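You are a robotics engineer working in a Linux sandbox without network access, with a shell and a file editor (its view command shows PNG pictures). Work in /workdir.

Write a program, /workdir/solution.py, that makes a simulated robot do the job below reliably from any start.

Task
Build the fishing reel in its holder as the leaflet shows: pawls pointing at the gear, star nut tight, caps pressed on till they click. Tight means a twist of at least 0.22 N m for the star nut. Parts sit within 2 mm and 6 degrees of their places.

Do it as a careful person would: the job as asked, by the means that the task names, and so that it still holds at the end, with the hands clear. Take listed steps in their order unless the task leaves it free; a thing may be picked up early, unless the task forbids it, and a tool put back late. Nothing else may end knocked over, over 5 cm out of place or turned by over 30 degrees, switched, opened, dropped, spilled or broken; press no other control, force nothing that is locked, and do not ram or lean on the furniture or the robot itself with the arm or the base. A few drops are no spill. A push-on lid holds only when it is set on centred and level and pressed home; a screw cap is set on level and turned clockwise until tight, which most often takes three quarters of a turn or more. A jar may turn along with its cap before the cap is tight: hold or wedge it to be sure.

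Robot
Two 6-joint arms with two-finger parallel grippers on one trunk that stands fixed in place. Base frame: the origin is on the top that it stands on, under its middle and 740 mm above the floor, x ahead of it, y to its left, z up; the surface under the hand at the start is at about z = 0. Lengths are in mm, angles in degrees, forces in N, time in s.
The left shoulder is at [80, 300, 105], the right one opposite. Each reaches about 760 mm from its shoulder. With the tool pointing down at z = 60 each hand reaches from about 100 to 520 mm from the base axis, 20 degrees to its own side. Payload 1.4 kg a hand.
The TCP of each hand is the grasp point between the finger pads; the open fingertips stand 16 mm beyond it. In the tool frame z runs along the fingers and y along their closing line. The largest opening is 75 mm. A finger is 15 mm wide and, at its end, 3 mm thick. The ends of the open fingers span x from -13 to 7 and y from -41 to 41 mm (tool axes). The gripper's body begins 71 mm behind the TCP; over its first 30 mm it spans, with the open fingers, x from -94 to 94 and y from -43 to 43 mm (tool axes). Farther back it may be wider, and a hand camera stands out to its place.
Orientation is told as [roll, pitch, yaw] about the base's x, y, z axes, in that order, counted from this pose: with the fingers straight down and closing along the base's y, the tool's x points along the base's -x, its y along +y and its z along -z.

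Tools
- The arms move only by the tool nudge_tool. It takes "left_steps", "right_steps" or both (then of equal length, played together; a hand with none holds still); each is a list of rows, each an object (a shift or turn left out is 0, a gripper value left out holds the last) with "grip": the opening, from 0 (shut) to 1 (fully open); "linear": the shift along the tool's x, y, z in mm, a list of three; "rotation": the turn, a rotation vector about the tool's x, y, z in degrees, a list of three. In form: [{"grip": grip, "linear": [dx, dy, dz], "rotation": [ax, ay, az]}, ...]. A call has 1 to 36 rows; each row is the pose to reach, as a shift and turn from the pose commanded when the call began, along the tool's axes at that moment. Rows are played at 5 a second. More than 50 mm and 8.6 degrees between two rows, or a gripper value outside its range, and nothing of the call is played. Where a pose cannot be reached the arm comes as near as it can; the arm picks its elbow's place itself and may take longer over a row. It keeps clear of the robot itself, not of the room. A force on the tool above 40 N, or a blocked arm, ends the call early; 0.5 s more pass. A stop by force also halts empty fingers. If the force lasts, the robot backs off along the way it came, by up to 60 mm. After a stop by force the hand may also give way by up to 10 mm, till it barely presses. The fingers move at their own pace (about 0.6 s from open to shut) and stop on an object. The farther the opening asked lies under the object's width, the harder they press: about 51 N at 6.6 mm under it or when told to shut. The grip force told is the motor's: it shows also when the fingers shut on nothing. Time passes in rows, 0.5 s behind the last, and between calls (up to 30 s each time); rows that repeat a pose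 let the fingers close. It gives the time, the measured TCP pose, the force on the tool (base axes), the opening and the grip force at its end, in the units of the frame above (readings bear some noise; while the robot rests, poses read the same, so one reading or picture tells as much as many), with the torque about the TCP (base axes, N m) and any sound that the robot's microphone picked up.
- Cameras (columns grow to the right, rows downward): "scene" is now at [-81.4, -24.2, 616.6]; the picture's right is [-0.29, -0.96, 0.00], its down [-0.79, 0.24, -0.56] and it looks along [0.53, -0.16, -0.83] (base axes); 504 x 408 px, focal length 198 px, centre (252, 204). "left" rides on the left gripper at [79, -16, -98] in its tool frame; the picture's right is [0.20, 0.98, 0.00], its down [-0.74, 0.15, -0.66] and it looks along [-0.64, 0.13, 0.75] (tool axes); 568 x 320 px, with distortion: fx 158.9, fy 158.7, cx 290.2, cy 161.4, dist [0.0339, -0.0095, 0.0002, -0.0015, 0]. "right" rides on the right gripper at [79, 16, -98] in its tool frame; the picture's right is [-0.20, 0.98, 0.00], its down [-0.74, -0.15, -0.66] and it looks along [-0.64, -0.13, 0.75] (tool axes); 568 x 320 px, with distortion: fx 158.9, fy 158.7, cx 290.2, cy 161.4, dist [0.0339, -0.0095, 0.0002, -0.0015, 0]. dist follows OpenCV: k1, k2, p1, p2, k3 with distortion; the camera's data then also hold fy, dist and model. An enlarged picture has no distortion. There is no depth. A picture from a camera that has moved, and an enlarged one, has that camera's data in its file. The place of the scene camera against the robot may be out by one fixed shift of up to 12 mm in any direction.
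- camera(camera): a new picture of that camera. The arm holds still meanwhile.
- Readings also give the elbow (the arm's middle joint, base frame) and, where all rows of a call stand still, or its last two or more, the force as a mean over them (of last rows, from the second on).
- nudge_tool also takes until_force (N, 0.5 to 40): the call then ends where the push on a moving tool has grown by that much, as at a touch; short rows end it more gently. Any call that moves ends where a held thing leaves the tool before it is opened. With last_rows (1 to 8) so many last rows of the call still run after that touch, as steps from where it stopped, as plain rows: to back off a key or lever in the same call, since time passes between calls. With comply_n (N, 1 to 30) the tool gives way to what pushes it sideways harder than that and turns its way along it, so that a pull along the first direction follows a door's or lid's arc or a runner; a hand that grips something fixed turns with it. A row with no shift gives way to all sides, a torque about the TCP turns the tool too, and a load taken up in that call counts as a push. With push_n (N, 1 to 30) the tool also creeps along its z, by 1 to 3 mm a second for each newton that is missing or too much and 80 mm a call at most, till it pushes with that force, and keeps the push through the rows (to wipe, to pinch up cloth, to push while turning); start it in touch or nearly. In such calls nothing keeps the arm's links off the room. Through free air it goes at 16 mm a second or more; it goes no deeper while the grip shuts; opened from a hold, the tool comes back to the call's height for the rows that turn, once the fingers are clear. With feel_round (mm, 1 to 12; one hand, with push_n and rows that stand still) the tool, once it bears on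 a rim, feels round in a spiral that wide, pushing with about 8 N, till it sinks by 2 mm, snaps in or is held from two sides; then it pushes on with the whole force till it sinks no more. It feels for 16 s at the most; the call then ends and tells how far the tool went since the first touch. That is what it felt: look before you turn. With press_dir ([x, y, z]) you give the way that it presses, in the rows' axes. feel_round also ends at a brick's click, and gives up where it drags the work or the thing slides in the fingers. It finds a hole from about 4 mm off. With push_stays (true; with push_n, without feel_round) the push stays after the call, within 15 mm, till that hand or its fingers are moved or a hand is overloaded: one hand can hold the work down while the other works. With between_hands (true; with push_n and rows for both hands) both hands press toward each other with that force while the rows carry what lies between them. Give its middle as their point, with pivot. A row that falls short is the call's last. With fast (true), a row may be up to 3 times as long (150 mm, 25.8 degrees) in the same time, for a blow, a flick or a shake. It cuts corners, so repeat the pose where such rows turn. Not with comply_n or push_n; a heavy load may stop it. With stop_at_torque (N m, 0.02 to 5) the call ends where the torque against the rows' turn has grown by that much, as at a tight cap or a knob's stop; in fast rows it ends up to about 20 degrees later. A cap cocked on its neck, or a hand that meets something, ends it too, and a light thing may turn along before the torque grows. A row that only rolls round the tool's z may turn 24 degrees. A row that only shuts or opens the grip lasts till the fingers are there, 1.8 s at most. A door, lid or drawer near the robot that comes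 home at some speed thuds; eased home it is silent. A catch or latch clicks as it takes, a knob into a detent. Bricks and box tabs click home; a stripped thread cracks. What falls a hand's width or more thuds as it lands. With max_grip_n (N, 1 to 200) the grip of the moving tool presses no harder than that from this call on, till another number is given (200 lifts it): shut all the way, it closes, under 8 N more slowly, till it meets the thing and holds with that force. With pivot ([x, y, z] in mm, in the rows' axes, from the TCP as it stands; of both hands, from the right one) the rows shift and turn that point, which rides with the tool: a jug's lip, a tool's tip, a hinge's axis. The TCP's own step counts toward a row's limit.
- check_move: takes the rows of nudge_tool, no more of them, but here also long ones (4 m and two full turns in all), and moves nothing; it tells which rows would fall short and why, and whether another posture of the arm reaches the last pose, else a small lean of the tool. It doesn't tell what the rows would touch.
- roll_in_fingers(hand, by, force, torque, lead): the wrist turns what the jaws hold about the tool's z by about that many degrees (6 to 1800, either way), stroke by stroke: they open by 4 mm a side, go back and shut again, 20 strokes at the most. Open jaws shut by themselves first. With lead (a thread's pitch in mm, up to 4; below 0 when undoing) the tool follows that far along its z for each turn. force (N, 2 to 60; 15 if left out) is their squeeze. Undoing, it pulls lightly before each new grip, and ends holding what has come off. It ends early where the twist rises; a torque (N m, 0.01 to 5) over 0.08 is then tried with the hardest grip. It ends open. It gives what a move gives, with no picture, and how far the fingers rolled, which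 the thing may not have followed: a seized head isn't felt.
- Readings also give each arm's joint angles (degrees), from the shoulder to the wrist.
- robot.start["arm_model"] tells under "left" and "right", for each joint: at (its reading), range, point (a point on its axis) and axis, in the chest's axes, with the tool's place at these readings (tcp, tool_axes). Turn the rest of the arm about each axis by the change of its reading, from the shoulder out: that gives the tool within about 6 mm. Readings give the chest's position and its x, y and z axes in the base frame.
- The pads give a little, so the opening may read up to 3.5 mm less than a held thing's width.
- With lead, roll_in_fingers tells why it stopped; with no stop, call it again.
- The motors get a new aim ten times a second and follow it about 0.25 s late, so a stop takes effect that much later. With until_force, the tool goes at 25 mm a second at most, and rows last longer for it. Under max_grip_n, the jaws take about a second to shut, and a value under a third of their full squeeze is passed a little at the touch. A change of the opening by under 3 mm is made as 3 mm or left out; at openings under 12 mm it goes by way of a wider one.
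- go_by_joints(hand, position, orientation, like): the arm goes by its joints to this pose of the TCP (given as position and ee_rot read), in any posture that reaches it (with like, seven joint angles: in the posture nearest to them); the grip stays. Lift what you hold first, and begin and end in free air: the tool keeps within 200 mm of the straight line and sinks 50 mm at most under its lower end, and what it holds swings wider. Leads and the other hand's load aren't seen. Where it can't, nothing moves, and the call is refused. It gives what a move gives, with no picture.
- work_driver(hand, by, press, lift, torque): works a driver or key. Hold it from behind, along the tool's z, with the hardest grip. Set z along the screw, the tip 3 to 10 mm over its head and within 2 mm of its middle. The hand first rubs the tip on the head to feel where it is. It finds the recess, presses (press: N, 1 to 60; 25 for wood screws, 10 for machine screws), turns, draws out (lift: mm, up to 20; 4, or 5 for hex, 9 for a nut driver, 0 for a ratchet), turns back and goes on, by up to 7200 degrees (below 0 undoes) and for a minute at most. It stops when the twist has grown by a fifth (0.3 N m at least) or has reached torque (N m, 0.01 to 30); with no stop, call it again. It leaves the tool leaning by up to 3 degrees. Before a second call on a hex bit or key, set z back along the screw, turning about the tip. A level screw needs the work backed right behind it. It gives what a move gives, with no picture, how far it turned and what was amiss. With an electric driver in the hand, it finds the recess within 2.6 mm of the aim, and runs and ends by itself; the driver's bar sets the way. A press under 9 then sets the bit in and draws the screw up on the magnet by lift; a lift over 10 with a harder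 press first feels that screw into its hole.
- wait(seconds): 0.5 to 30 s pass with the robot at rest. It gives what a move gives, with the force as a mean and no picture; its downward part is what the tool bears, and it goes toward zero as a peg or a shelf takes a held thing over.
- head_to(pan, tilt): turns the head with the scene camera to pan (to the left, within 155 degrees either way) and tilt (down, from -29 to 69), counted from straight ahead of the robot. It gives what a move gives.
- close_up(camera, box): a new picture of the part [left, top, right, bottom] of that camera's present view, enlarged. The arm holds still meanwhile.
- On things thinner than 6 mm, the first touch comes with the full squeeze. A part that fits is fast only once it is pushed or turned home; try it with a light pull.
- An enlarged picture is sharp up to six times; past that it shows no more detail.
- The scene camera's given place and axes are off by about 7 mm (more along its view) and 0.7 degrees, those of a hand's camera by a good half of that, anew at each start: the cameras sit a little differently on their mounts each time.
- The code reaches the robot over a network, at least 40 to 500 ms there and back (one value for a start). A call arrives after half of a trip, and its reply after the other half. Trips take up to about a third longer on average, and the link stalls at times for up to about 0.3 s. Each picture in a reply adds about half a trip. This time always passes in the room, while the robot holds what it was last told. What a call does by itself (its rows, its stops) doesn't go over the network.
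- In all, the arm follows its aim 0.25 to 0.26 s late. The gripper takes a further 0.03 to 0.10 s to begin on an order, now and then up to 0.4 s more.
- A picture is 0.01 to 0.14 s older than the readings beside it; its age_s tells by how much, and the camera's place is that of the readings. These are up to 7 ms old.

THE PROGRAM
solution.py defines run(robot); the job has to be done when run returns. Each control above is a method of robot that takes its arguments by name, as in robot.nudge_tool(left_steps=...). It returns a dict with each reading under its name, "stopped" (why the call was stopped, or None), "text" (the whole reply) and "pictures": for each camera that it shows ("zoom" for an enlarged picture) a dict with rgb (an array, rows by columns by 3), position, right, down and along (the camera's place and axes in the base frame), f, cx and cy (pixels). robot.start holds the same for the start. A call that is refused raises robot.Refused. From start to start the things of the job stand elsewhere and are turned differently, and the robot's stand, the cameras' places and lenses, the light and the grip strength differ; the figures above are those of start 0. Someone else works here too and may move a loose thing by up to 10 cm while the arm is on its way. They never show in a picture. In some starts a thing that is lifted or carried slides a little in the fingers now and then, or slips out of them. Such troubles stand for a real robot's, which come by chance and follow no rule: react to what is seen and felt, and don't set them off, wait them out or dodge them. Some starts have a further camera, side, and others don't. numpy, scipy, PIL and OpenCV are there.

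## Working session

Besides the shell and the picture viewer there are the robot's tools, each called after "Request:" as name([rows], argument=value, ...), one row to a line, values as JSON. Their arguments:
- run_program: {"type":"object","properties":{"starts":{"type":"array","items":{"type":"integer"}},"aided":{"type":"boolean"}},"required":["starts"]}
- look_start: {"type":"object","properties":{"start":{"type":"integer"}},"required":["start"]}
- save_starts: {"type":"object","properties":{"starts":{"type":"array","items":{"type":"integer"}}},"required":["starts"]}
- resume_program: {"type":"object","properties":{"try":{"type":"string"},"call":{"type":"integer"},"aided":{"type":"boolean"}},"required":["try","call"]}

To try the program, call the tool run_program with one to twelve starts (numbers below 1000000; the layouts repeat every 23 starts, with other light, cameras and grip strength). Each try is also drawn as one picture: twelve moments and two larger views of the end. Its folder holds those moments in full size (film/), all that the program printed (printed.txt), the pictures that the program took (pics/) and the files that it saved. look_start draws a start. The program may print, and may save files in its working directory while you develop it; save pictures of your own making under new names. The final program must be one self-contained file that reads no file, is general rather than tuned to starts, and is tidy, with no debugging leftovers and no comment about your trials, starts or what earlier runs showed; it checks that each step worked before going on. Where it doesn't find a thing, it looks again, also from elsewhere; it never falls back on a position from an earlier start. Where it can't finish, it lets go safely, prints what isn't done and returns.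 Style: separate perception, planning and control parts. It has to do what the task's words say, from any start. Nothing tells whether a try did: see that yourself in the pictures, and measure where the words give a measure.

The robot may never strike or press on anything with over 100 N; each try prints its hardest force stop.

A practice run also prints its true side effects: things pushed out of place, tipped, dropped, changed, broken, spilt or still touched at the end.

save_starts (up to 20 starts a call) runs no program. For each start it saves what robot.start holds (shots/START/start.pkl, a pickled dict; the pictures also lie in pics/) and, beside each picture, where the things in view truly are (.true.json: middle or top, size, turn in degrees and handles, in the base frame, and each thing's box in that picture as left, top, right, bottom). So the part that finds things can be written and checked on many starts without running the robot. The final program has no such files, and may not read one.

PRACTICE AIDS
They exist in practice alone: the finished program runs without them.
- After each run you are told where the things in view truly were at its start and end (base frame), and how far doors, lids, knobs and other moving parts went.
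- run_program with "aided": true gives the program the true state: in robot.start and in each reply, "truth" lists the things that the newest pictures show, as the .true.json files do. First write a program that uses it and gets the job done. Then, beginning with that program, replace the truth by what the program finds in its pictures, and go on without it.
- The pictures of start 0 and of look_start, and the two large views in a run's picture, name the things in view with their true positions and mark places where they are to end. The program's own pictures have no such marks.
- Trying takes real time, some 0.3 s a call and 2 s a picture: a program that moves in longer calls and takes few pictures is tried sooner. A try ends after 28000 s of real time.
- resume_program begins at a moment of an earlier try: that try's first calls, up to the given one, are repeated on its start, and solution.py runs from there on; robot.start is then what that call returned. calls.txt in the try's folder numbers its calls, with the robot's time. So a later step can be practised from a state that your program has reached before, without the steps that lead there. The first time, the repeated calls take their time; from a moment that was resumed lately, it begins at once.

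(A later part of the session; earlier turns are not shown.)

View /workdir/runs/052_start232/film.png

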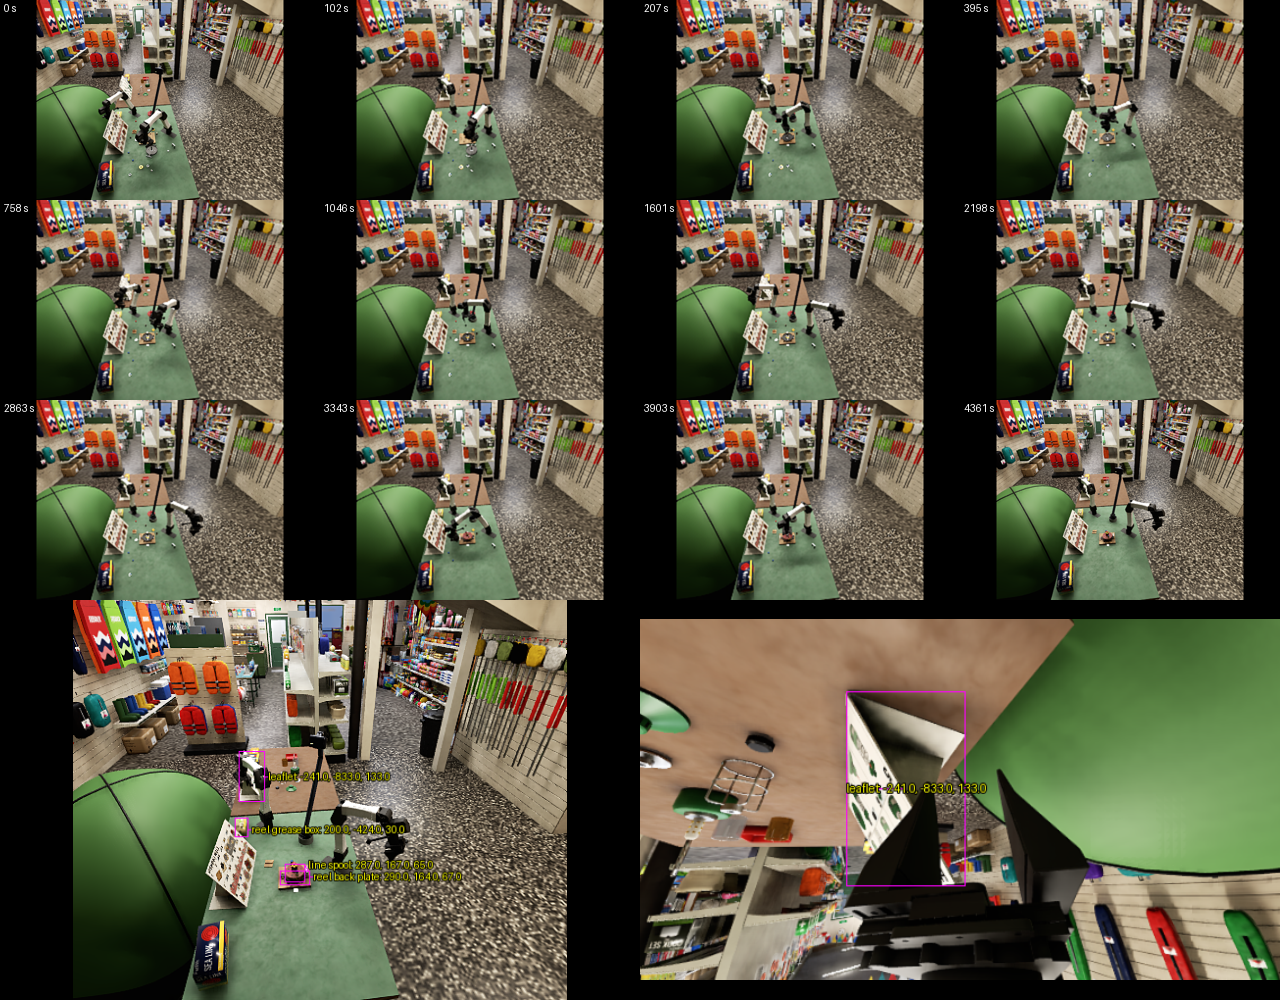

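```bash
cd /workdir && ls runs/052_start232/ && wc -l runs/052_start232/trace.txt && grep -n -i "grease" runs/052_start232/trace.txt | cut -c1-200 | head -20; awk '$1+0>=1720 && $1+0<=1780' runs/052_start232/trace.txt | grep -v "TEXT stops" | cut -c1-220 | head -70
```

```text
calls.txt
dbg
film
film.png
pics
printed.txt
solution.py
state0.pkl
state1.pkl
state10.pkl
state11.pkl
state12.pkl
state13.pkl
state14.pkl
state15.pkl
state16.pkl
state2.pkl
state3.pkl
state4.pkl
state5.pkl
state6.pkl
state7.pkl
state8.pkl
state9.pkl
trace.txt
2181 runs/052_start232/trace.txt
10:   0.0 TRUTH0 {'name': 'reel grease box', 'centre': [255.0, -396.0, 30.0], 'size': [140.0, 70.0, 60.0], 'yaw': -137.0, 'tilt': 0, 'foot_top_z': [0.0, 60.0]}
764:1774.2       TRUTH reel grease box (200.0, -424.0, 30.0) -131.00
1725.3  round #284 [] err [ 0.1  0.7  0.3 -0.8  0.2 -4.6 -4.2 -0.9 -0.6]
1725.3  travel right [[239, -262, 169], [236, -354, 169], [236, -354, 78]]
1732.2  round #285 [] err [ 0.1  0.7  0.3 -0.8  0.2 -4.6 -4.2 -0.9 -0.6]
1732.2  travel right [[234, -396, 148]]
1736.2  round #286 [] err [ 0.1  0.7  0.3 -0.8  0.2 -4.6 -4.2 -0.9 -0.6]
1736.2  travel right [[221, -368, 202], [-67, -170, 202], [-189, -93, 79]]
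1753.0   follow #287 spool ok 0.66 346 tool [ 0.9  0.  -7. ] [-0.5  0.2  0.2] thing [-0.2 -0.5] -0.30
1753.0  round #288 ['spool 0.35 [ -79.9 -100.6]'] err [ 0.   0.8  0.3 -0.8  0.6 -4.9 -3.2  0.4 -6.7]
1753.0  travel right [[-188, -95, 100], [-109, -160, 100], [182, -311, 100], [182, -311, 78]]
1763.3   TEXT the right forearm leant on something, up to 6 N
1765.1  round #289 [] err [ 0.   0.8  0.3 -0.8  0.6 -4.9 -3.2  0.4 -6.7]
1765.1  travel right [[181, -312, 100], [375, -354, 100], [375, -354, 79]]
1774.2  round #290 [] err [ 0.   0.8  0.3 -0.8  0.6 -4.9 -3.2  0.4 -6.7]
1774.2  travel right [[243, -395, 79]]
1774.2       TRUTH reel grease box (200.0, -424.0, 30.0) -131.00
1779.3  round #291 [] err [ 0.   0.8  0.3 -0.8  0.6 -4.9 -3.2  0.4 -6.7]
1779.3  travel right [[2, -598, 203]]
```

```bash
cd /workdir && cat dev/trace.py | head -120; wc -l src/*.py
```

```text
# ---- dev tracing ----
import pickle,time,os,traceback
np.set_printoptions(precision=1,suppress=True,linewidth=200)
_T=open('trace.txt','w');_N=[0];_B=[None];_RT=[0]
def T(*a): _T.write(f'{_RT[0]:6.1f} '+' '.join(f'{x:.2f}' if isinstance(x,float) else str(x) for x in a)+'\n');_T.flush()
def _pack(v): return dict(png=cv2.imencode('.jpg',v.rgb[:,:,::-1],[1,96,cv2.IMWRITE_JPEG_SAMPLING_FACTOR,cv2.IMWRITE_JPEG_SAMPLING_FACTOR_444])[1],filled=cv2.imencode('.png',v.filled.astype('u1'))[1],f=v.f,centre=v.centre,pose=(v.pose.p,v.pose.R))
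def _shot(tag,view,items,**kw):
    _N[0]+=1;os.makedirs('dbg',exist_ok=True)
    e=_pack(view);e.update(tag=tag,t=_RT[0],items=[(k.name,p.p,p.R) for k,p in items],**kw);pickle.dump(e,open(f'dbg/{_N[0]:04d}.pkl','wb'));return f'#{_N[0]}'
def _things(sc): return [(t.kind.name,t.pose.p,t.pose.R,t.state,t.merit) for t in sc.things]
def _wrap(cls,name):
    def deco(f):
        old=getattr(cls,name);setattr(cls,name,lambda *a,**k:f(old,*a,**k));return f
    return deco
@_wrap(Posture,'note')
def _(old,s,r): _RT[0]=r['t'];old(s,r)
@_wrap(Arm,'note')
def _(old,s,r):
    old(s,r);x=r['text']
    for l in x.split('\n'):
        if not(l.startswith(('left_','right_','chest','head ','t:','left joints allow','right joints allow')) or not l.strip()): T('  TEXT',l[:260])
    if r['stopped']: T('  STOPPED',r['stopped'])
@_wrap(HandEye,'follow')
def _(old,s,view,thing,others=(),*a,**k):
    t0=s.posture.tool;p0=thing.pose;L=[];g=globals();lo=g['locate']
    g['locate']=lambda *a,**k:(L.append(lo(*a,**k)),L[-1])[1]
    try: f=old(s,view,thing,others,*a,**k)
    finally: g['locate']=lo
    t1=s.posture.tool
    n=_shot('follow',view,[(thing.kind,t0.inverse()@L[0].pose)],gap=s.posture.gap,tool=(t1.p,t1.R),read=s.posture.read,side=s.posture.linkage.side,things=_things(_B[0].scene))
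    T('  follow',n,thing.kind.name,'ok' if f else 'FAIL',*(['ASTRAY'] if k.get('astray') else []),L[0].score,int(L[0].count),'tool',t1.p-t0.p,rotation_vector(t1.R@t0.R.T),'thing',(thing.pose.p-p0.p)[:2],round(wrap(thing.pose.yaw-p0.yaw),1));return f
_H=[None]
@_wrap(HandEye,'held')
def _(old,s,view,kind,exp,shift,*a):
    f=old(s,view,kind,exp,shift,*a)
    if shift is not SLIDING[0]: _H[0]=f;return f
    g=_H[0];w=f.score>max(g.score+.12,.3);b=f if w else g;n=_shot('held',view,[(kind,b.pose)],gap=s.posture.gap)
    T('  held',n,kind.name,b.score,'gap',s.posture.gap,'d',b.pose.p-exp.p,rotation_vector(b.pose.R@exp.R.T),'SLID from' if w else 'wide',(g if w else f).score);return f
@_wrap(HandEye,'calibrate')
def _(old,s): r=old(s);T('calib',r,s.mount.p);return r
@_wrap(HandEye,'look_round')
def _(old,s,sc,*a,**k):
    V=[];ov=s.view;s.view=lambda *a:(V.append(ov(*a)),V[-1])[1]
    try: r=old(s,sc,*a,**k)
    finally: del s.view
    t=s.posture.tool;n=V[0] and _shot('round',V[0],[(x.kind,t.inverse()@x.pose) for x in r],gap=s.posture.gap,tool=(t.p,t.R))
    T(' round',n,[f'{x.kind.name} {x.merit:.2f} {x.pose.p[:2]}' for x in r],'err',s.posture.errors);return r
@_wrap(Scene,'survey')
def _(old,s,v):
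    t=time.process_time();old(s,v);n=_shot('survey',v,[],qs={a.side:a.posture.read for a in _B[0].arms});T('survey',n,time.process_time()-t,len(s.things))
@_wrap(Bench,'survey')
def _(old,s): old(s);T('scene',[f'{x.kind.name[:9]} {x.merit:.2f} {x.pose.p[:2].astype(int)}' for x in s.scene.things])
@_wrap(Bench,'__init__')
def _(old,s,r): _B[0]=s;old(s,r)
@_wrap(Bench,'pick')
def _(old,s,arm,t,g): T('PICK',arm.side,t.kind.name,t.pose.p,'r',int(arm.linkage.reach_to(t.pose.p)),'way',int(wrap(g.way+t.pose.yaw-arm.linkage.direction_to(t.pose.p))),'lean',g.lean,'spare',g.spare);return old(s,arm,t,g)
@_wrap(Builder,'best_plan')
def _(old,s,t,seat,*a):
    r=old(s,t,seat,*a)
    if t in s.scene.things: T(' plan',t.kind.name,r and (r[0].side,round(float(r[1]),1),r[2].lean))
    return r
@_wrap(Bench,'set_down')
def _(old,s,arm,p,*a): T('SET_DOWN',arm.side,p.p);return old(s,arm,p,*a)
@_wrap(Arm,'slide')
def _(old,s,tool,*a,**k):
    d=tool.p-s.tool.p;r=old(s,tool,*a,**k);P=(0,0,16)
    T('   slide',d,'miss',s.tool(P)-tool(P),round(s.tool.turn_to(tool),1),'F',np.array(s.reply[s.side+'_force']),*(['load z',s.load.pose.p[2]] if s.load else ['tip z',lowest_point(hand_shape(20),s.tool)[2]]),*(['push',s.push] if s.push else []));return r
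@_wrap(Arm,'travel')
def _(old,s,st,*a,**k): T(' travel',s.side,[s.posture.tool_at(q).p.astype(int).tolist() for q in st]);return old(s,st,*a,**k)
@_wrap(HandEye,'seated')
def _(old,s,kind,place,rise,others):
    V=[];ov=s.view;s.view=lambda *a:(V.append(ov(*a)),V[-1])[1];L=[];g=globals();lo=g['refine'];g['refine']=lambda *a,**k:(L.append(lo(*a,**k)),L[-1])[1]
    try: b=old(s,kind,place,rise,others)
    finally: del s.view;g['refine']=lo
    t=s.posture.tool;n=V[0] and _shot('measure',V[0],[(kind,t.inverse()@b.pose)],gap=s.posture.gap,tool=(t.p,t.R),things=_things(_B[0].scene));r=place.inverse()@b.pose
    T(' MEASURE',n,kind.name,b.score,int(b.count),r.p,round(r.yaw,1),round(r.tilt,1),'rival',max([f.score for f in L if abs(f.pose.p[2]-b.pose.p[2])>2 and f.count>.3*b.count]+[0.]));return b
@_wrap(Builder,'straighten')
def _(old,s,arm,seat,a): T('TURN',a);return old(s,arm,seat,a)
@_wrap(Bench,'in_the_way')
def _(old,s,arm,t): r=old(s,arm,t);T('DRAG blocker of',t.kind.name,r and r.kind.name);return r
_ps=plan_stroke
def plan_stroke(room,t,*a):
    r=_ps(room,t,*a);T('DRAG',t.kind.name,'r',int(room.posture.linkage.reach_to(t.pose.p)),r and ('lean',int(angle_between(r.tool.axis,-UP)),'q',room.posture.nearest_joints(r.poses(t)[0])[0].astype(int),'style',r.style,'len',int(norm(r.shift))));return r
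_bl=best_lie
def best_lie(v,t,o):
    k,f=_bl(v,t,o);n=_shot('lie',v,[(k,f.pose)],was=(t.kind.name,t.pose.p),others=_things(_B[0].scene),bl=[(p.p,p.R) for _,p in v.blockers],truth=_LT[0]);T('LIE',n,t.kind.name,'->',k.name,f.score,f.pose.p,int(f.pose.yaw),'slant',int(angle_between(v.pose.p-f.pose.p,UP)));return k,f
@_wrap(Bench,'stand_up')
def _(old,s,arm,t,*a): T('STAND_UP',t.kind.name);r=old(s,arm,t,*a);T('STOOD',r,getattr(t.kind,'angle',0));return r
for _k in FALLEN_KINDS[1:]: _k.name+=f' {_k.angle}'+'b'*(_k.turn<0)
_LT=[None]
@_wrap(Builder,'press_home')
def _(old,s,*a): T('PRESS');return old(s,*a)
@_wrap(Arm,'swing')
def _(old,s,t,ab,an,*a,**k):
    r=old(s,t,ab,an,*a,**k)
    if s.load: T('  swing',an,'z',s.load.pose.p[2],'xy',(s.load.pose.p-ab)[:2],'ft',s.twist,'gap',s.gap)
    return r
@_wrap(Posture,'felt')
def _(old,s,p,h): T('  felt',p[2]-h);old(s,p,h)
@_wrap(Arm,'close')
def _(old,s,f): r=old(s,f);T('  closed',s.gap,s.reply[s.side+'_finger_force']);return r
@_wrap(Builder,'fit')
def _(old,s,seat):
    if seat not in s.fitted: pickle.dump(_state(s),open(f'state{SEATS.index(seat)}.pkl','wb'))
    T('==== FIT',SEATS.index(seat),seat.kind.name,'call',s.robot.n,'cpu',int(time.process_time()));return old(s,seat)
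def _state(s):
    return dict(things=[(t.kind.name,t.pose.p,t.pose.R,t.state,{k.name:v for k,v in t.merits.items()},t.unsure) for t in s.scene.things],maps=(s.scene.bare,s.scene.foreign,s.scene.searched),n=s.robot.n,
      arms=[(a.aim,a.trail,a.posture.errors,a.posture.covariance,a.eye.mount.p,a.eye.mount.R) for a in s.arms])
_TR={}
def _truth(tr):
    for t in (tr['things'] if isinstance(tr,dict) else tr):
        key=t['name'];v=(tuple(t.get('centre',t.get('top',()))),t.get('yaw'),*(['tilt',t['tilt']] if t.get('tilt') else []))
        if key not in _TR: _TR[key]=[];_TR.setdefault('first',T('TRUTH0',t) or 1)
        if v not in _TR[key]:
            if _RT[0]>0: T('      TRUTH',key,*v)
            _TR[key].append(v)
class _Robot:
    def __init__(s,r): s._r=r;s.n=0;s.start=r.start;s.Refused=r.Refused
    def __getattr__(s,k):
        f=getattr(s._r,k)
    17 src/00_head.py
   122 src/10_geometry.py
    89 src/15_kinematics.py
   293 src/20_solids.py
   225 src/25_parts.py
   275 src/30_vision.py
    43 src/35_cameras.py
   314 src/40_finding.py
   200 src/42_scene.py
   250 src/45_hand_eye.py
   484 src/55_planning.py
   274 src/60_control.py
   798 src/70_job.py
  3384 total
```

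```bash
cd /workdir && cat src/42_scene.py; grep -n "class \|    def \|^def " src/55_planning.py
```

```text
# ======================================================================================================
# Perception: what is known of the table
# ======================================================================================================

LOOSE, HELD, FITTED, STANDING = "loose", "held", "fitted", "standing"
CELL = 10.0
CELLS = np.dstack(np.meshgrid(np.arange(-400, 1150, CELL), np.arange(-1150, 1150, CELL), [0.0]))
CLUTTER_HEIGHT = 115.0
SURE = 0.4


class Thing:
    """A thing with its pose, how far off that may be, whether it may have been turned, and how well each kind suits it."""

    def __init__(self, kind, pose, merits=None, unsure=5.0):
        self.kind, self.pose, self.merits, self.unsure = kind, pose, merits or {kind.upright: 1.0}, unsure
        self.turned = True
        self.state = STANDING if kind in (LEAFLET, HOLDER, REST) else LOOSE

    @property
    def merit(self):
        return self.merits[self.kind.upright]

    @property
    def placed(self):
        return self.kind.shape, self.pose

    @property
    def middle(self):
        return self.pose.p + self.pose.axis * min(self.kind.shape.height / 2, 20.0)

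    def doubt(self):
        self.merits[self.kind.upright] = min(self.merit, SURE - 0.05)


class Scene:
    """The things on the table, specks that weren't recognised, and the cells that show bare table or something unknown.

    Parts of a kind that was lost from sight may have fallen over.
    """

    def __init__(self):
        self.things, self.specks, self.lost = [], [], set()
        self.bare = np.zeros(CELLS.shape[:2], bool)
        self.foreign = np.zeros(CELLS.shape[:2], bool)
        self.searched = np.zeros(CELLS.shape[:2], bool)
        self.on_table = np.zeros(CELLS.shape[:2], bool)
        self.clutter = np.zeros((0, 3))

    @property
    def small_kinds(self):
        fallen = tuple(kind for kind in FALLEN_KINDS if kind.upright in self.lost)
        return SMALL_KINDS + fallen + (REST,) * (WASHER in self.lost)

    @property
    def resting_washers(self):
        return [washer for washer in self.loose(WASHER) if washer.pose.p[2] > REST_TOP / 2]

    def all_of(self, kind, state=None):
        found = [thing for thing in self.things if thing.kind.upright is kind.upright and state in (None, thing.state)]
        return sorted(found, key=lambda thing: -thing.merit)

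    def one(self, kind, state=None):
        return next(iter(self.all_of(kind, state)), None)

    def loose(self, kind):
        return [thing for thing in self.all_of(kind) if thing.state in (LOOSE, STANDING)]

    def might_be(self, kind):
        """The small loose things that may have been taken for something else than a kind, the likeliest first."""
        found = [thing for thing in self.things if thing.state == LOOSE and thing.kind not in LARGE_KINDS
                 and (thing.merit < 0.5 or thing.merits.get(kind, 0.0) > 0.5 * thing.merit)]
        return sorted(found, key=lambda thing: thing.merit - thing.merits.get(kind, 0.0))

    def near(self, point, reach, but=()):
        return [thing for thing in self.things if thing.state != HELD and thing not in but
                and norm(flat(thing.pose.p - point)) < reach + thing.kind.shape.radius]

    def neighbours(self, thing):
        """The shapes, with their poses, that may hide a part of a thing."""
        return [other.placed for other in self.near(thing.pose.p, 100, [thing]) if other.kind is not LEAFLET]

    def take_in(self, sighting, unsure, trusted):
        """Notes a sighting. A trusted one replaces what was thought to be there; else the better one stays."""
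        kind, place = sighting.kind, sighting.pose.p
        thing = Thing(kind, Pose(flat(place) + sighting.height * UP, rot_z(sighting.pose.yaw)), sighting.merits, unsure)

        def is_rival(other):
            if other.kind is kind and kind in (LEAFLET, *LARGE_KINDS):
                return True
            if other.kind in (LEAFLET, HOLDER) or {kind, other.kind} == {REST, WASHER} and other not in self.resting_washers:
                return False
            return ((other.kind in LARGE_KINDS) == (kind in LARGE_KINDS) and kind is not LEAFLET
                    and norm(flat(other.pose.p - place)) < 0.7 * (other.kind.shape.radius + kind.shape.radius) + unsure)

        rivals = [other for other in self.things if other.state in (LOOSE, STANDING) and is_rival(other)]
        if trusted:
            thing.merits[kind.upright] = max([thing.merit] + [other.merit for other in rivals if other.kind is kind])
        found = [thing]
        if kind is REST_WITH_WASHER:
            found = [Thing(part, thing.pose.raised(z), {part: thing.merit}, unsure)
                     for part, z in ((REST, 0), (WASHER, REST_TOP))]
        if trusted or all(other.merit < thing.merit for other in rivals):
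            self.things = [other for other in self.things if other not in rivals] + found
        return found[-1]

    def drop_absent(self, finder, but=()):
        """Forgets loose things whose place a view shows as bare table."""
        for thing in [thing for thing in self.things if (thing.state == LOOSE or thing.kind is REST) and thing not in but]:
            ring = thing.pose.raised(min(thing.kind.shape.height, 16.0))(0.7 * thing.kind.shape.radius * round_directions(12))
            points = np.concatenate([ring, thing.pose(thing.kind.shape.corners[::7])])
            if np.mean(finder.from_above(points) == TABLE) > 0.95:
                self.things.remove(thing)

    def survey(self, view):
        """Takes in a view of the scene camera."""
        finder = Finder(set_on_feet(view))
        finder.colours[other_green(view, finder.colours == TABLE)] = GREEN
        finder.explain(FEET, Pose(), 4)
        self.drop_absent(finder)
        colours = finder.from_above(CELLS)
        self.bare |= colours == TABLE
        self.map_table()
        sighting = finder.leaflet(CELLS[::2, ::2][self.by_table(CELLS[::2, ::2]) & (colours != TABLE)[::2, ::2]])
        if sighting and sighting.merit > SURE:
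            self.take_in(sighting, 4.0, sighting.merit > 0.75)
        for kind in (LEAFLET, *LARGE_KINDS):
            known = self.one(kind)
            if kind is not LEAFLET and (not known or known.state == LOOSE or known.state == STANDING and known.merit < 0.6):
                sighting = finder.large(kind, (300, 0), 750, self.by_table)
                if sighting and sighting.merit > 0.25:
                    self.take_in(sighting, 4.0, False)
            if self.one(kind):
                finder.explain(*self.one(kind).placed, 6)
        for thing in self.things:
            if thing.state == FITTED:
                finder.explain(*thing.placed, 6)
        for sighting in finder.small(self.small_kinds, within_reach):
            self.take_in(sighting, 4.0, False)
        self.searched |= ndimage.binary_erosion(colours == TABLE, np.ones((3, 3)))
        self.foreign |= (colours != UNSEEN) & (finder.view.sample(finder.explained, finder.view.project(CELLS)) == 0)
        self.map_clutter()
        self.note_specks(finder, 0.2)

    def note_specks(self, finder, hidden):
        """Notes where a view shows something small on the table that wasn't recognised."""
        for speck in (finder.view.on_plane(middle, 4) for middle, _ in finder.blobs(hidden)):
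            if within_reach(speck) and (self.on_table & ~self.unknown)[cell_of(speck)] and self.off_things(speck[None])[0] > 6:
                self.specks.append(speck)

    def off_things(self, points):
        """How far some points are from all known things."""
        shapes = [(FEET, Pose())] + [thing.placed for thing in self.things if thing.state != HELD]
        gaps = [shape.distances(pose.inverse()(points.reshape(-1, 3))) for shape, pose in shapes]
        return np.min(gaps, 0).reshape(points.shape[:-1])

    def least_searched(self, likeliest):
        """The place with the most table around it where a part may have been missed, rather near some point; or None."""
        open_cells = self.on_table & ~self.searched & within_reach(CELLS) & (self.off_things(CELLS) > 15)
        weights = np.where(self.unknown, 0.05, 1.0) * open_cells
        density = cv2.GaussianBlur(weights, (0, 0), 60 / CELL) * open_cells
        ranks = density * (density > 0.002) * np.exp(-np.linalg.norm(CELLS - likeliest, axis=2) / 100)
        return CELLS.reshape(-1, 3)[ranks.argmax()] if ranks.any() else None

    def map_table(self):
        """The table spans the large bare areas that were seen."""
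        labels, _ = ndimage.label(ndimage.binary_opening(self.bare, iterations=2))
        table, areas = np.zeros(self.bare.shape, np.uint8), np.bincount(labels.ravel(), labels.ravel() > 0)
        main = (areas > 0.1 * areas.max())[labels]
        if main.any():
            cv2.fillConvexPoly(table, cv2.convexHull(np.argwhere(main)[:, ::-1].astype(np.int32)), 1)
        self.on_table = ndimage.binary_erosion(table, iterations=2)

    def by_table(self, points):
        """Which points are within reach, and on the table or next to what was seen of it."""
        return within_reach(points) & ndimage.binary_dilation(self.on_table, iterations=20)[cell_of(points)]

    def map_clutter(self):
        """Unknown things count as boxes that stand on the cells where no table was seen, also where they may hide its rim."""
        self.map_table()
        beyond = ndimage.binary_dilation(self.on_table, iterations=27) & (CELLS[..., 0] > 160)
        unknown = self.foreign & ~self.bare & (self.on_table | beyond) & within_reach(CELLS) & (self.off_things(CELLS) > 25)
        self.unknown = unknown = ndimage.binary_opening(unknown, np.ones((4, 4)))
        self.things = [thing for thing in self.things if thing.merit > 0.5 or thing.state != LOOSE or thing.kind in LARGE_KINDS
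                       or ndimage.binary_erosion(~unknown & self.on_table, iterations=1)[cell_of(thing.pose.p)]]
        rim = CELLS[ndimage.binary_dilation(unknown, iterations=2) & ~ndimage.binary_dilation(unknown)]
        self.clutter = np.concatenate([CELLS[ndimage.binary_dilation(unknown)] + CLUTTER_HEIGHT * UP]
                                      + [rim + z * UP for z in np.linspace(5, CLUTTER_HEIGHT, 8)])


def cell_of(points):
    index = np.round((np.asarray(points)[..., :2] - CELLS[0, 0, :2]) / CELL).astype(int)
    index = np.clip(index, 0, np.array(CELLS.shape[1::-1]) - 1)
    return index[..., 1], index[..., 0]


def within_reach(point):
    x, y = point[..., 0], point[..., 1]
    return (np.hypot(x - 60, np.abs(y) - 300) < 880) & (x > 0.6 * np.abs(y) - 400)
20:class Hold:
24:    def __init__(self, ways, width, height=0.0, floor=0.0, force=200.0):
27:    def clearance(self, kind):
31:    def tool(self, way, lean):
63:class Seat:
67:    def __init__(self, kind, base, x, y, z, entry, yaw=0.0, drop=0.0, firm=False):
95:class Grasp:
98:    def __init__(self, hold, way, lean, spare=6.0):
103:    def opening(self):
107:class Room:
110:    def __init__(self, scene, arm, other_arm, but=()):
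118:    def around_hand(self, tool, gap, above=-FAR, load=None):
131:    def around_arm(self, joints):
139:    def off_robot(self, joints, gap=30.0, load=None):
154:    def admits(self, tool, gap):
159:    def around(self, joints, gap, load=None):
165:    def effort(self, tool, least_room=3.0):
174:    def tightness(self, tool, gap, wanted, least):
181:    def route(self, goal, gap, load=None):
186:        def leaving(joints, height, way):
195:        def spare_room(path, bar):
219:def way_out(room):
223:    def stations(swing, back):
231:    def cost(option):
240:def lowest_point(shape, pose):
245:def grasps_of(room, thing, leans):
258:def fingertips(gap):
262:def crowding(room, thing, grasp):
275:def first_grasp(room, thing):
280:def righting_grasp(room, thing):
288:def raised_grasps(kind, grasp):
299:class Setting:
302:    def __init__(self, turn, short, cost):
306:def settings_of(room, kind, grasp, place, rise, drop, known=None, turns=None, slack=0.0):
326:def plan_move(room, thing, place, rise, drop, leans=LEANS, turns=None):
340:def plan_press(room, kind, place, rise):
352:class Stroke:
355:    def __init__(self, style, tool, shift):
358:    def poses(self, thing):
362:def dipped(axes, point):
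368:def best_stroke(room, thing, options, with_thing):
380:def stroke_styles(kind):
390:def plan_stroke(room, thing, farthest=45.0, failed=()):
406:def plan_freeing(room, thing):
418:def free_swing(room, tool, about, gap):
428:def spanner_grasp(room, nut):
435:def viewpoint(room, point, distance, hidden=lambda eye: 0.0, offsets=SLANT_LOOKS, gap=50.0):
457:def steep_viewpoint(room, point):
461:def with_twins(kind, turns):
466:def free_spots(scene, thing, linkage, goal, reach=320.0, away_from=None):
471:    def distances(point):
```

```bash
cd /workdir && awk '$1+0>=639 && $1+0<=1780' runs/052_start232/trace.txt | grep -v "TEXT stops" | grep -v "travel\|slide\|round #" | cut -c1-200 | head -90
```

```text
 639.2   follow #155 holder ok 0.69 380 tool [0.6 1.  0. ] [ 0.1 -0.1  0.1] thing [-0.1 -0.1] -0.20
 639.2   follow #156 back plate ok 0.62 887 tool [ 0.  -0.1 -0.3] [-0. -0.  0.] thing [-0.  -0.1] -0.30
 639.2   follow #157 back plate ok 0.60 733 tool [ 0.  -0.  -0.1] [ 0. -0. -0.] thing [-0.1 -0.1] -0.00
 639.2  MEASURE #158 pawl 0.62 99 [-0.7  0.1 -1.1] -0.90 1.10 rival 0.30
 639.2 ==== FIT 2 pawl call 420 cpu 73
 639.2   follow #159 holder ok 0.69 374 tool [0.  0.1 0.1] [-0. -0.  0.] thing [-0. -0.] -0.00
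 639.2   follow #160 back plate ok 0.62 881 tool [ 0.  -0.1 -0.1] [-0. -0. -0.] thing [0.1 0.1] 0.00
 639.2   follow #161 back plate ok 0.60 828 tool [ 0. -0. -0.] [0. 0. 0.] thing [-0.1 -0. ] -0.10
 639.2  MEASURE #162 pawl 0.82 102 [-0.7  0.4 -1.6] -0.20 0.80 rival 0.50
 639.2 ==== FIT 5 spool call 423 cpu 75
 682.5   follow #164 holder ok 0.85 50 tool [-4.  15.6 -3.3] [ 2.7 -0.9  1.3] thing [-0.  -0.4] -0.10
 682.5   follow #165 star nut ok 0.76 187 tool [ 0.   0.2 -0.6] [ 0.  -0.   0.1] thing [-0.9 -0.1] 0.60
 703.6 survey #167 9.63 22
 703.6 scene ['spool 0.35 [-78 -98]', 'washer re 0.55 [301 -37]', 'cork wash 0.55 [301 -37]', 'bearing 0.79 [284 165]', 'line guar 0.70 [195 464]', 'handle ca 0.75 [580 240]', 'spindle c 0.60 [ 161 -1
 737.0 survey #168 7.34 22
 737.0 scene ['spool 0.35 [-78 -98]', 'washer re 0.55 [301 -37]', 'cork wash 0.55 [301 -37]', 'bearing 0.79 [284 165]', 'line guar 0.70 [195 464]', 'spindle c 0.60 [ 161 -160]', 'holder 0.62 [284 164]
 769.1   follow #169 holder FAIL 0.00 0 tool [0. 0. 0.] [0. 0. 0.] thing [0. 0.] 0.00
 769.1   follow #170 washer rest FAIL 0.14 106 tool [0. 0. 0.] [0. 0. 0.] thing [0. 0.] 0.00
 769.1   follow #171 handle ok 0.75 188 tool [ 1.6 -0.5 -0.2] [-0.3 -0.3 -0.2] thing [-1.3  0.2] 0.00
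 796.1   follow #174 holder ok 0.71 442 tool [-1.3  0.3  0.3] [ 0.2  0.3 -0. ] thing [0.1 0.1] 0.30
 796.1   follow #175 washer rest FAIL 0.10 71 tool [0. 0. 0.] [0. 0. 0.] thing [0. 0.] 0.00
 796.1   follow #176 cork washer FAIL 0.17 120 tool [0. 0. 0.] [0. 0. 0.] thing [0. 0.] 0.00
 796.1   follow #177 pressure plate ok 0.64 90 tool [-0.1  0.   0.1] [-0.  0. -0.] thing [0.8 0.1] -0.00
 796.1   follow #178 sleeve ok 0.65 59 tool [-0.2  0.1  0. ] [ 0.   0.  -0.1] thing [ 2.4 -0.3] 0.00
 796.1   follow #179 handle ok 0.76 147 tool [ 0.3 -0.5 -0.2] [-0.1 -0.   0.1] thing [-0.8  2.3] -0.00
 796.1   follow #180 washer rest FAIL 0.68 47 tool [0. 0. 0.] [0. 0. 0.] thing [0. 0.] 0.00
 796.1   follow #181 handle ok 0.70 132 tool [ 0.1 -0.  -0.2] [ 0. -0. -0.] thing [-0.9 -0.8] 0.00
 796.1   follow #182 star nut ok 0.59 215 tool [ 0. -0.  0.] [ 0. -0. -0.] thing [-0.9 -0.3] 0.10
 837.6   follow #185 holder ok 0.77 156 tool [-3.   1.9  1.9] [ 0.2 -0.1  0.2] thing [ 0.4 -0.2] -0.10
 837.6   follow #186 washer rest ok 0.66 36 tool [-0.3  0.4  0.3] [ 0.   0.1 -0.2] thing [ 2.6 -1.4] 0.30
 837.6   follow #187 cork washer FAIL 0.12 145 tool [0. 0. 0.] [0. 0. 0.] thing [0. 0.] 0.00
 837.6   follow #188 handle ok 0.68 132 tool [-0.3 -0.3 -1. ] [-0.2 -0.2  0.4] thing [-0.1  1.7] -0.00
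 837.6   follow #189 star nut ok 0.69 237 tool [ 0.  -0.  -0.2] [-0.  -0.   0.1] thing [-0.4  0.3] 0.10
 944.2   follow #197 holder ok 0.44 335 tool [ 2.  -2.3  2.6] [-0.7 -0.4  0.2] thing [-0.1  0. ] -0.20
 944.2   follow #198 line guard ok 0.59 141 tool [-1.2 -0.2 -0.9] [-0.3  0.1  0.3] thing [ 1.  -0.8] 0.70
1046.4   follow #206 holder ok 0.71 90 tool [ 5.6 -1.1  0.6] [-0.1 -0.6 -0.3] thing [-0.6  0. ] 0.40
1046.4   follow #207 washer rest FAIL 0.00 0 tool [0. 0. 0.] [0. 0. 0.] thing [0. 0.] 0.00
1046.4   follow #208 washer rest ok 0.73 134 tool [-0.  -0.1 -0.3] [ 0.1  0.  -0. ] thing [0.7 0.2] -0.40
1046.4   follow #209 cork washer ok 0.79 21 tool [-0.1  0.   0.1] [-0. -0. -0.] thing [0.6 0.5] -0.00
1046.4   follow #210 handle ok 0.64 108 tool [ 0.2  0.  -0.6] [ 0.1 -0.  -0. ] thing [-0.9 -1.1] 0.00
1046.4   follow #211 star nut ok 0.69 220 tool [0.1 0.  0.1] [-0.  0. -0.] thing [-0.5  0. ] -0.10
1084.3   follow #214 spool ok 0.71 665 tool [-2.3  0.6 -4.8] [-0.2 -0.6  0.2] thing [ 3.  -0.6] -0.10
1115.0   follow #216 spool ok 0.89 120 tool [ 2.5  3.  -2.8] [ 0.8 -0.3  0.1] thing [-2.1 -2.1] 0.20
1191.9   follow #223 spool ok 0.85 195 tool [ 2.9 -1.2 -2.2] [-0.1 -0.5  0. ] thing [-1.9  0.5] -0.30
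1239.0   follow #228 holder ok 0.60 199 tool [7.1 4.3 2.1] [ 1.3 -1.4 -0.7] thing [-0.1  0. ] -0.20
1239.0   follow #229 washer rest ok 0.63 158 tool [-1.4 -1.2  2.3] [-0.2  0.1 -0.1] thing [0.2 2.2] -0.10
1239.0   follow #230 cork washer ok 0.62 45 tool [ 0.4 -0.6  0.3] [-0.   0.   0.1] thing [-0.8  1.7] -0.10
1239.0   follow #231 spindle cap ok 0.87 42 tool [-0.6 -0.2  1.5] [-0.1  0.2 -0.1] thing [1.8 3. ] -0.00
1239.0   follow #232 sleeve ok 0.62 61 tool [-1.  -0.4  0.3] [-0.1 -0.3 -0.1] thing [-1.6  1.7] 0.00
1239.0   follow #233 handle ok 0.74 144 tool [-0.7 -0.8 -0.1] [ 0.1 -0.1  0.1] thing [2.2 1.7] -0.00
1244.7   follow #235 washer rest ok 0.54 194 tool [-0.8  0.8 -0. ] [ 0.3 -0.1 -0.1] thing [ 1.1 -0.5] -2.20
1244.7   follow #236 cork washer ok 0.58 153 tool [-0.7 -0.   0.2] [-0.1  0.1 -0. ] thing [ 1.1 -0.2] 0.00
1265.3   follow #238 spool ok 0.58 262 tool [-0.9 -0.7 -0.2] [-0.1 -0.  -0.2] thing [1.1 0.3] -0.20
1265.3   follow #239 handle ok 0.68 95 tool [-0.2 -0.8  0.2] [-0.  -0.1 -0.2] thing [0.5 0.6] 0.00
1272.3   follow #241 handle cap ok 0.88 53 tool [-0.3 -2.8  4.1] [-0.2  0.1 -0.1] thing [-1.5  4.1] 0.00
1293.0   follow #244 handle cap ok 0.88 27 tool [1.5 1.8 2.5] [ 0.1 -0.6  0.1] thing [-1.2 -2.5] -0.00
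1293.0   follow #245 bearing FAIL 0.35 64 tool [0. 0. 0.] [0. 0. 0.] thing [0. 0.] 0.00
1293.0   follow #246 handle cap ok 0.87 31 tool [-2.8 -0.9  1.5] [ 0.   0.4 -0.2] thing [3.1 1.1] 0.00
1299.7   follow #248 bearing ok 0.74 343 tool [-0.2 -1.1 -1.1] [-0.2  0.2  0.1] thing [2.1 3. ] 0.00
1308.5   follow #250 spindle cap ok 0.89 36 tool [ 2.6  1.8 -1.7] [ 0.4 -0.2  0.1] thing [-2.1 -1.6] -0.00
1337.3   follow #252 spool ok 0.66 644 tool [ 2.2 -4.6 -6.9] [-0.7 -0.4  0. ] thing [-1.4  0.7] -0.40
1495.2   follow #262 line guard ok 0.60 238 tool [-0.7  2.   0.4] [ 0.2 -0.6  0.1] thing [ 1.  -0.2] -1.30
1515.9   follow #265 bearing ok 0.65 175 tool [-0.1  0.5  1.1] [ 0.1 -0.1  0.1] thing [ 0.1 -0.4] 0.00
1540.7   follow #267 spool ok 0.79 764 tool [-1.2  0.3 -1.1] [-0.6 -0.4  0.1] thing [ 0.6 -0.6] 0.20
1589.3   follow #272 washer rest ok 0.66 87 tool [ 6.2 -0.9  5. ] [ 0.6 -1.1 -0.5] thing [-1.4  0.6] 1.60
1589.3   follow #273 cork washer ok 0.72 76 tool [0.5 0.1 0.9] [0.1 0.3 0.1] thing [-1.   0.5] -0.00
1612.1   follow #275 handle cap ok 0.85 50 tool [-1.9  1.5  1.1] [ 0.2  0.3 -0.1] thing [ 0.5 -0.7] -0.00
1711.4   follow #282 line guard ok 0.62 221 tool [ 1.6  2.  -3.9] [ 0.2 -0.3  0.1] thing [-0.4 -0.3] -0.50
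1753.0   follow #287 spool ok 0.66 346 tool [ 0.9  0.  -7. ] [-0.5  0.2  0.2] thing [-0.2 -0.5] -0.30
1763.3   TEXT the right forearm leant on something, up to 6 N
1774.2       TRUTH reel grease box (200.0, -424.0, 30.0) -131.00
```

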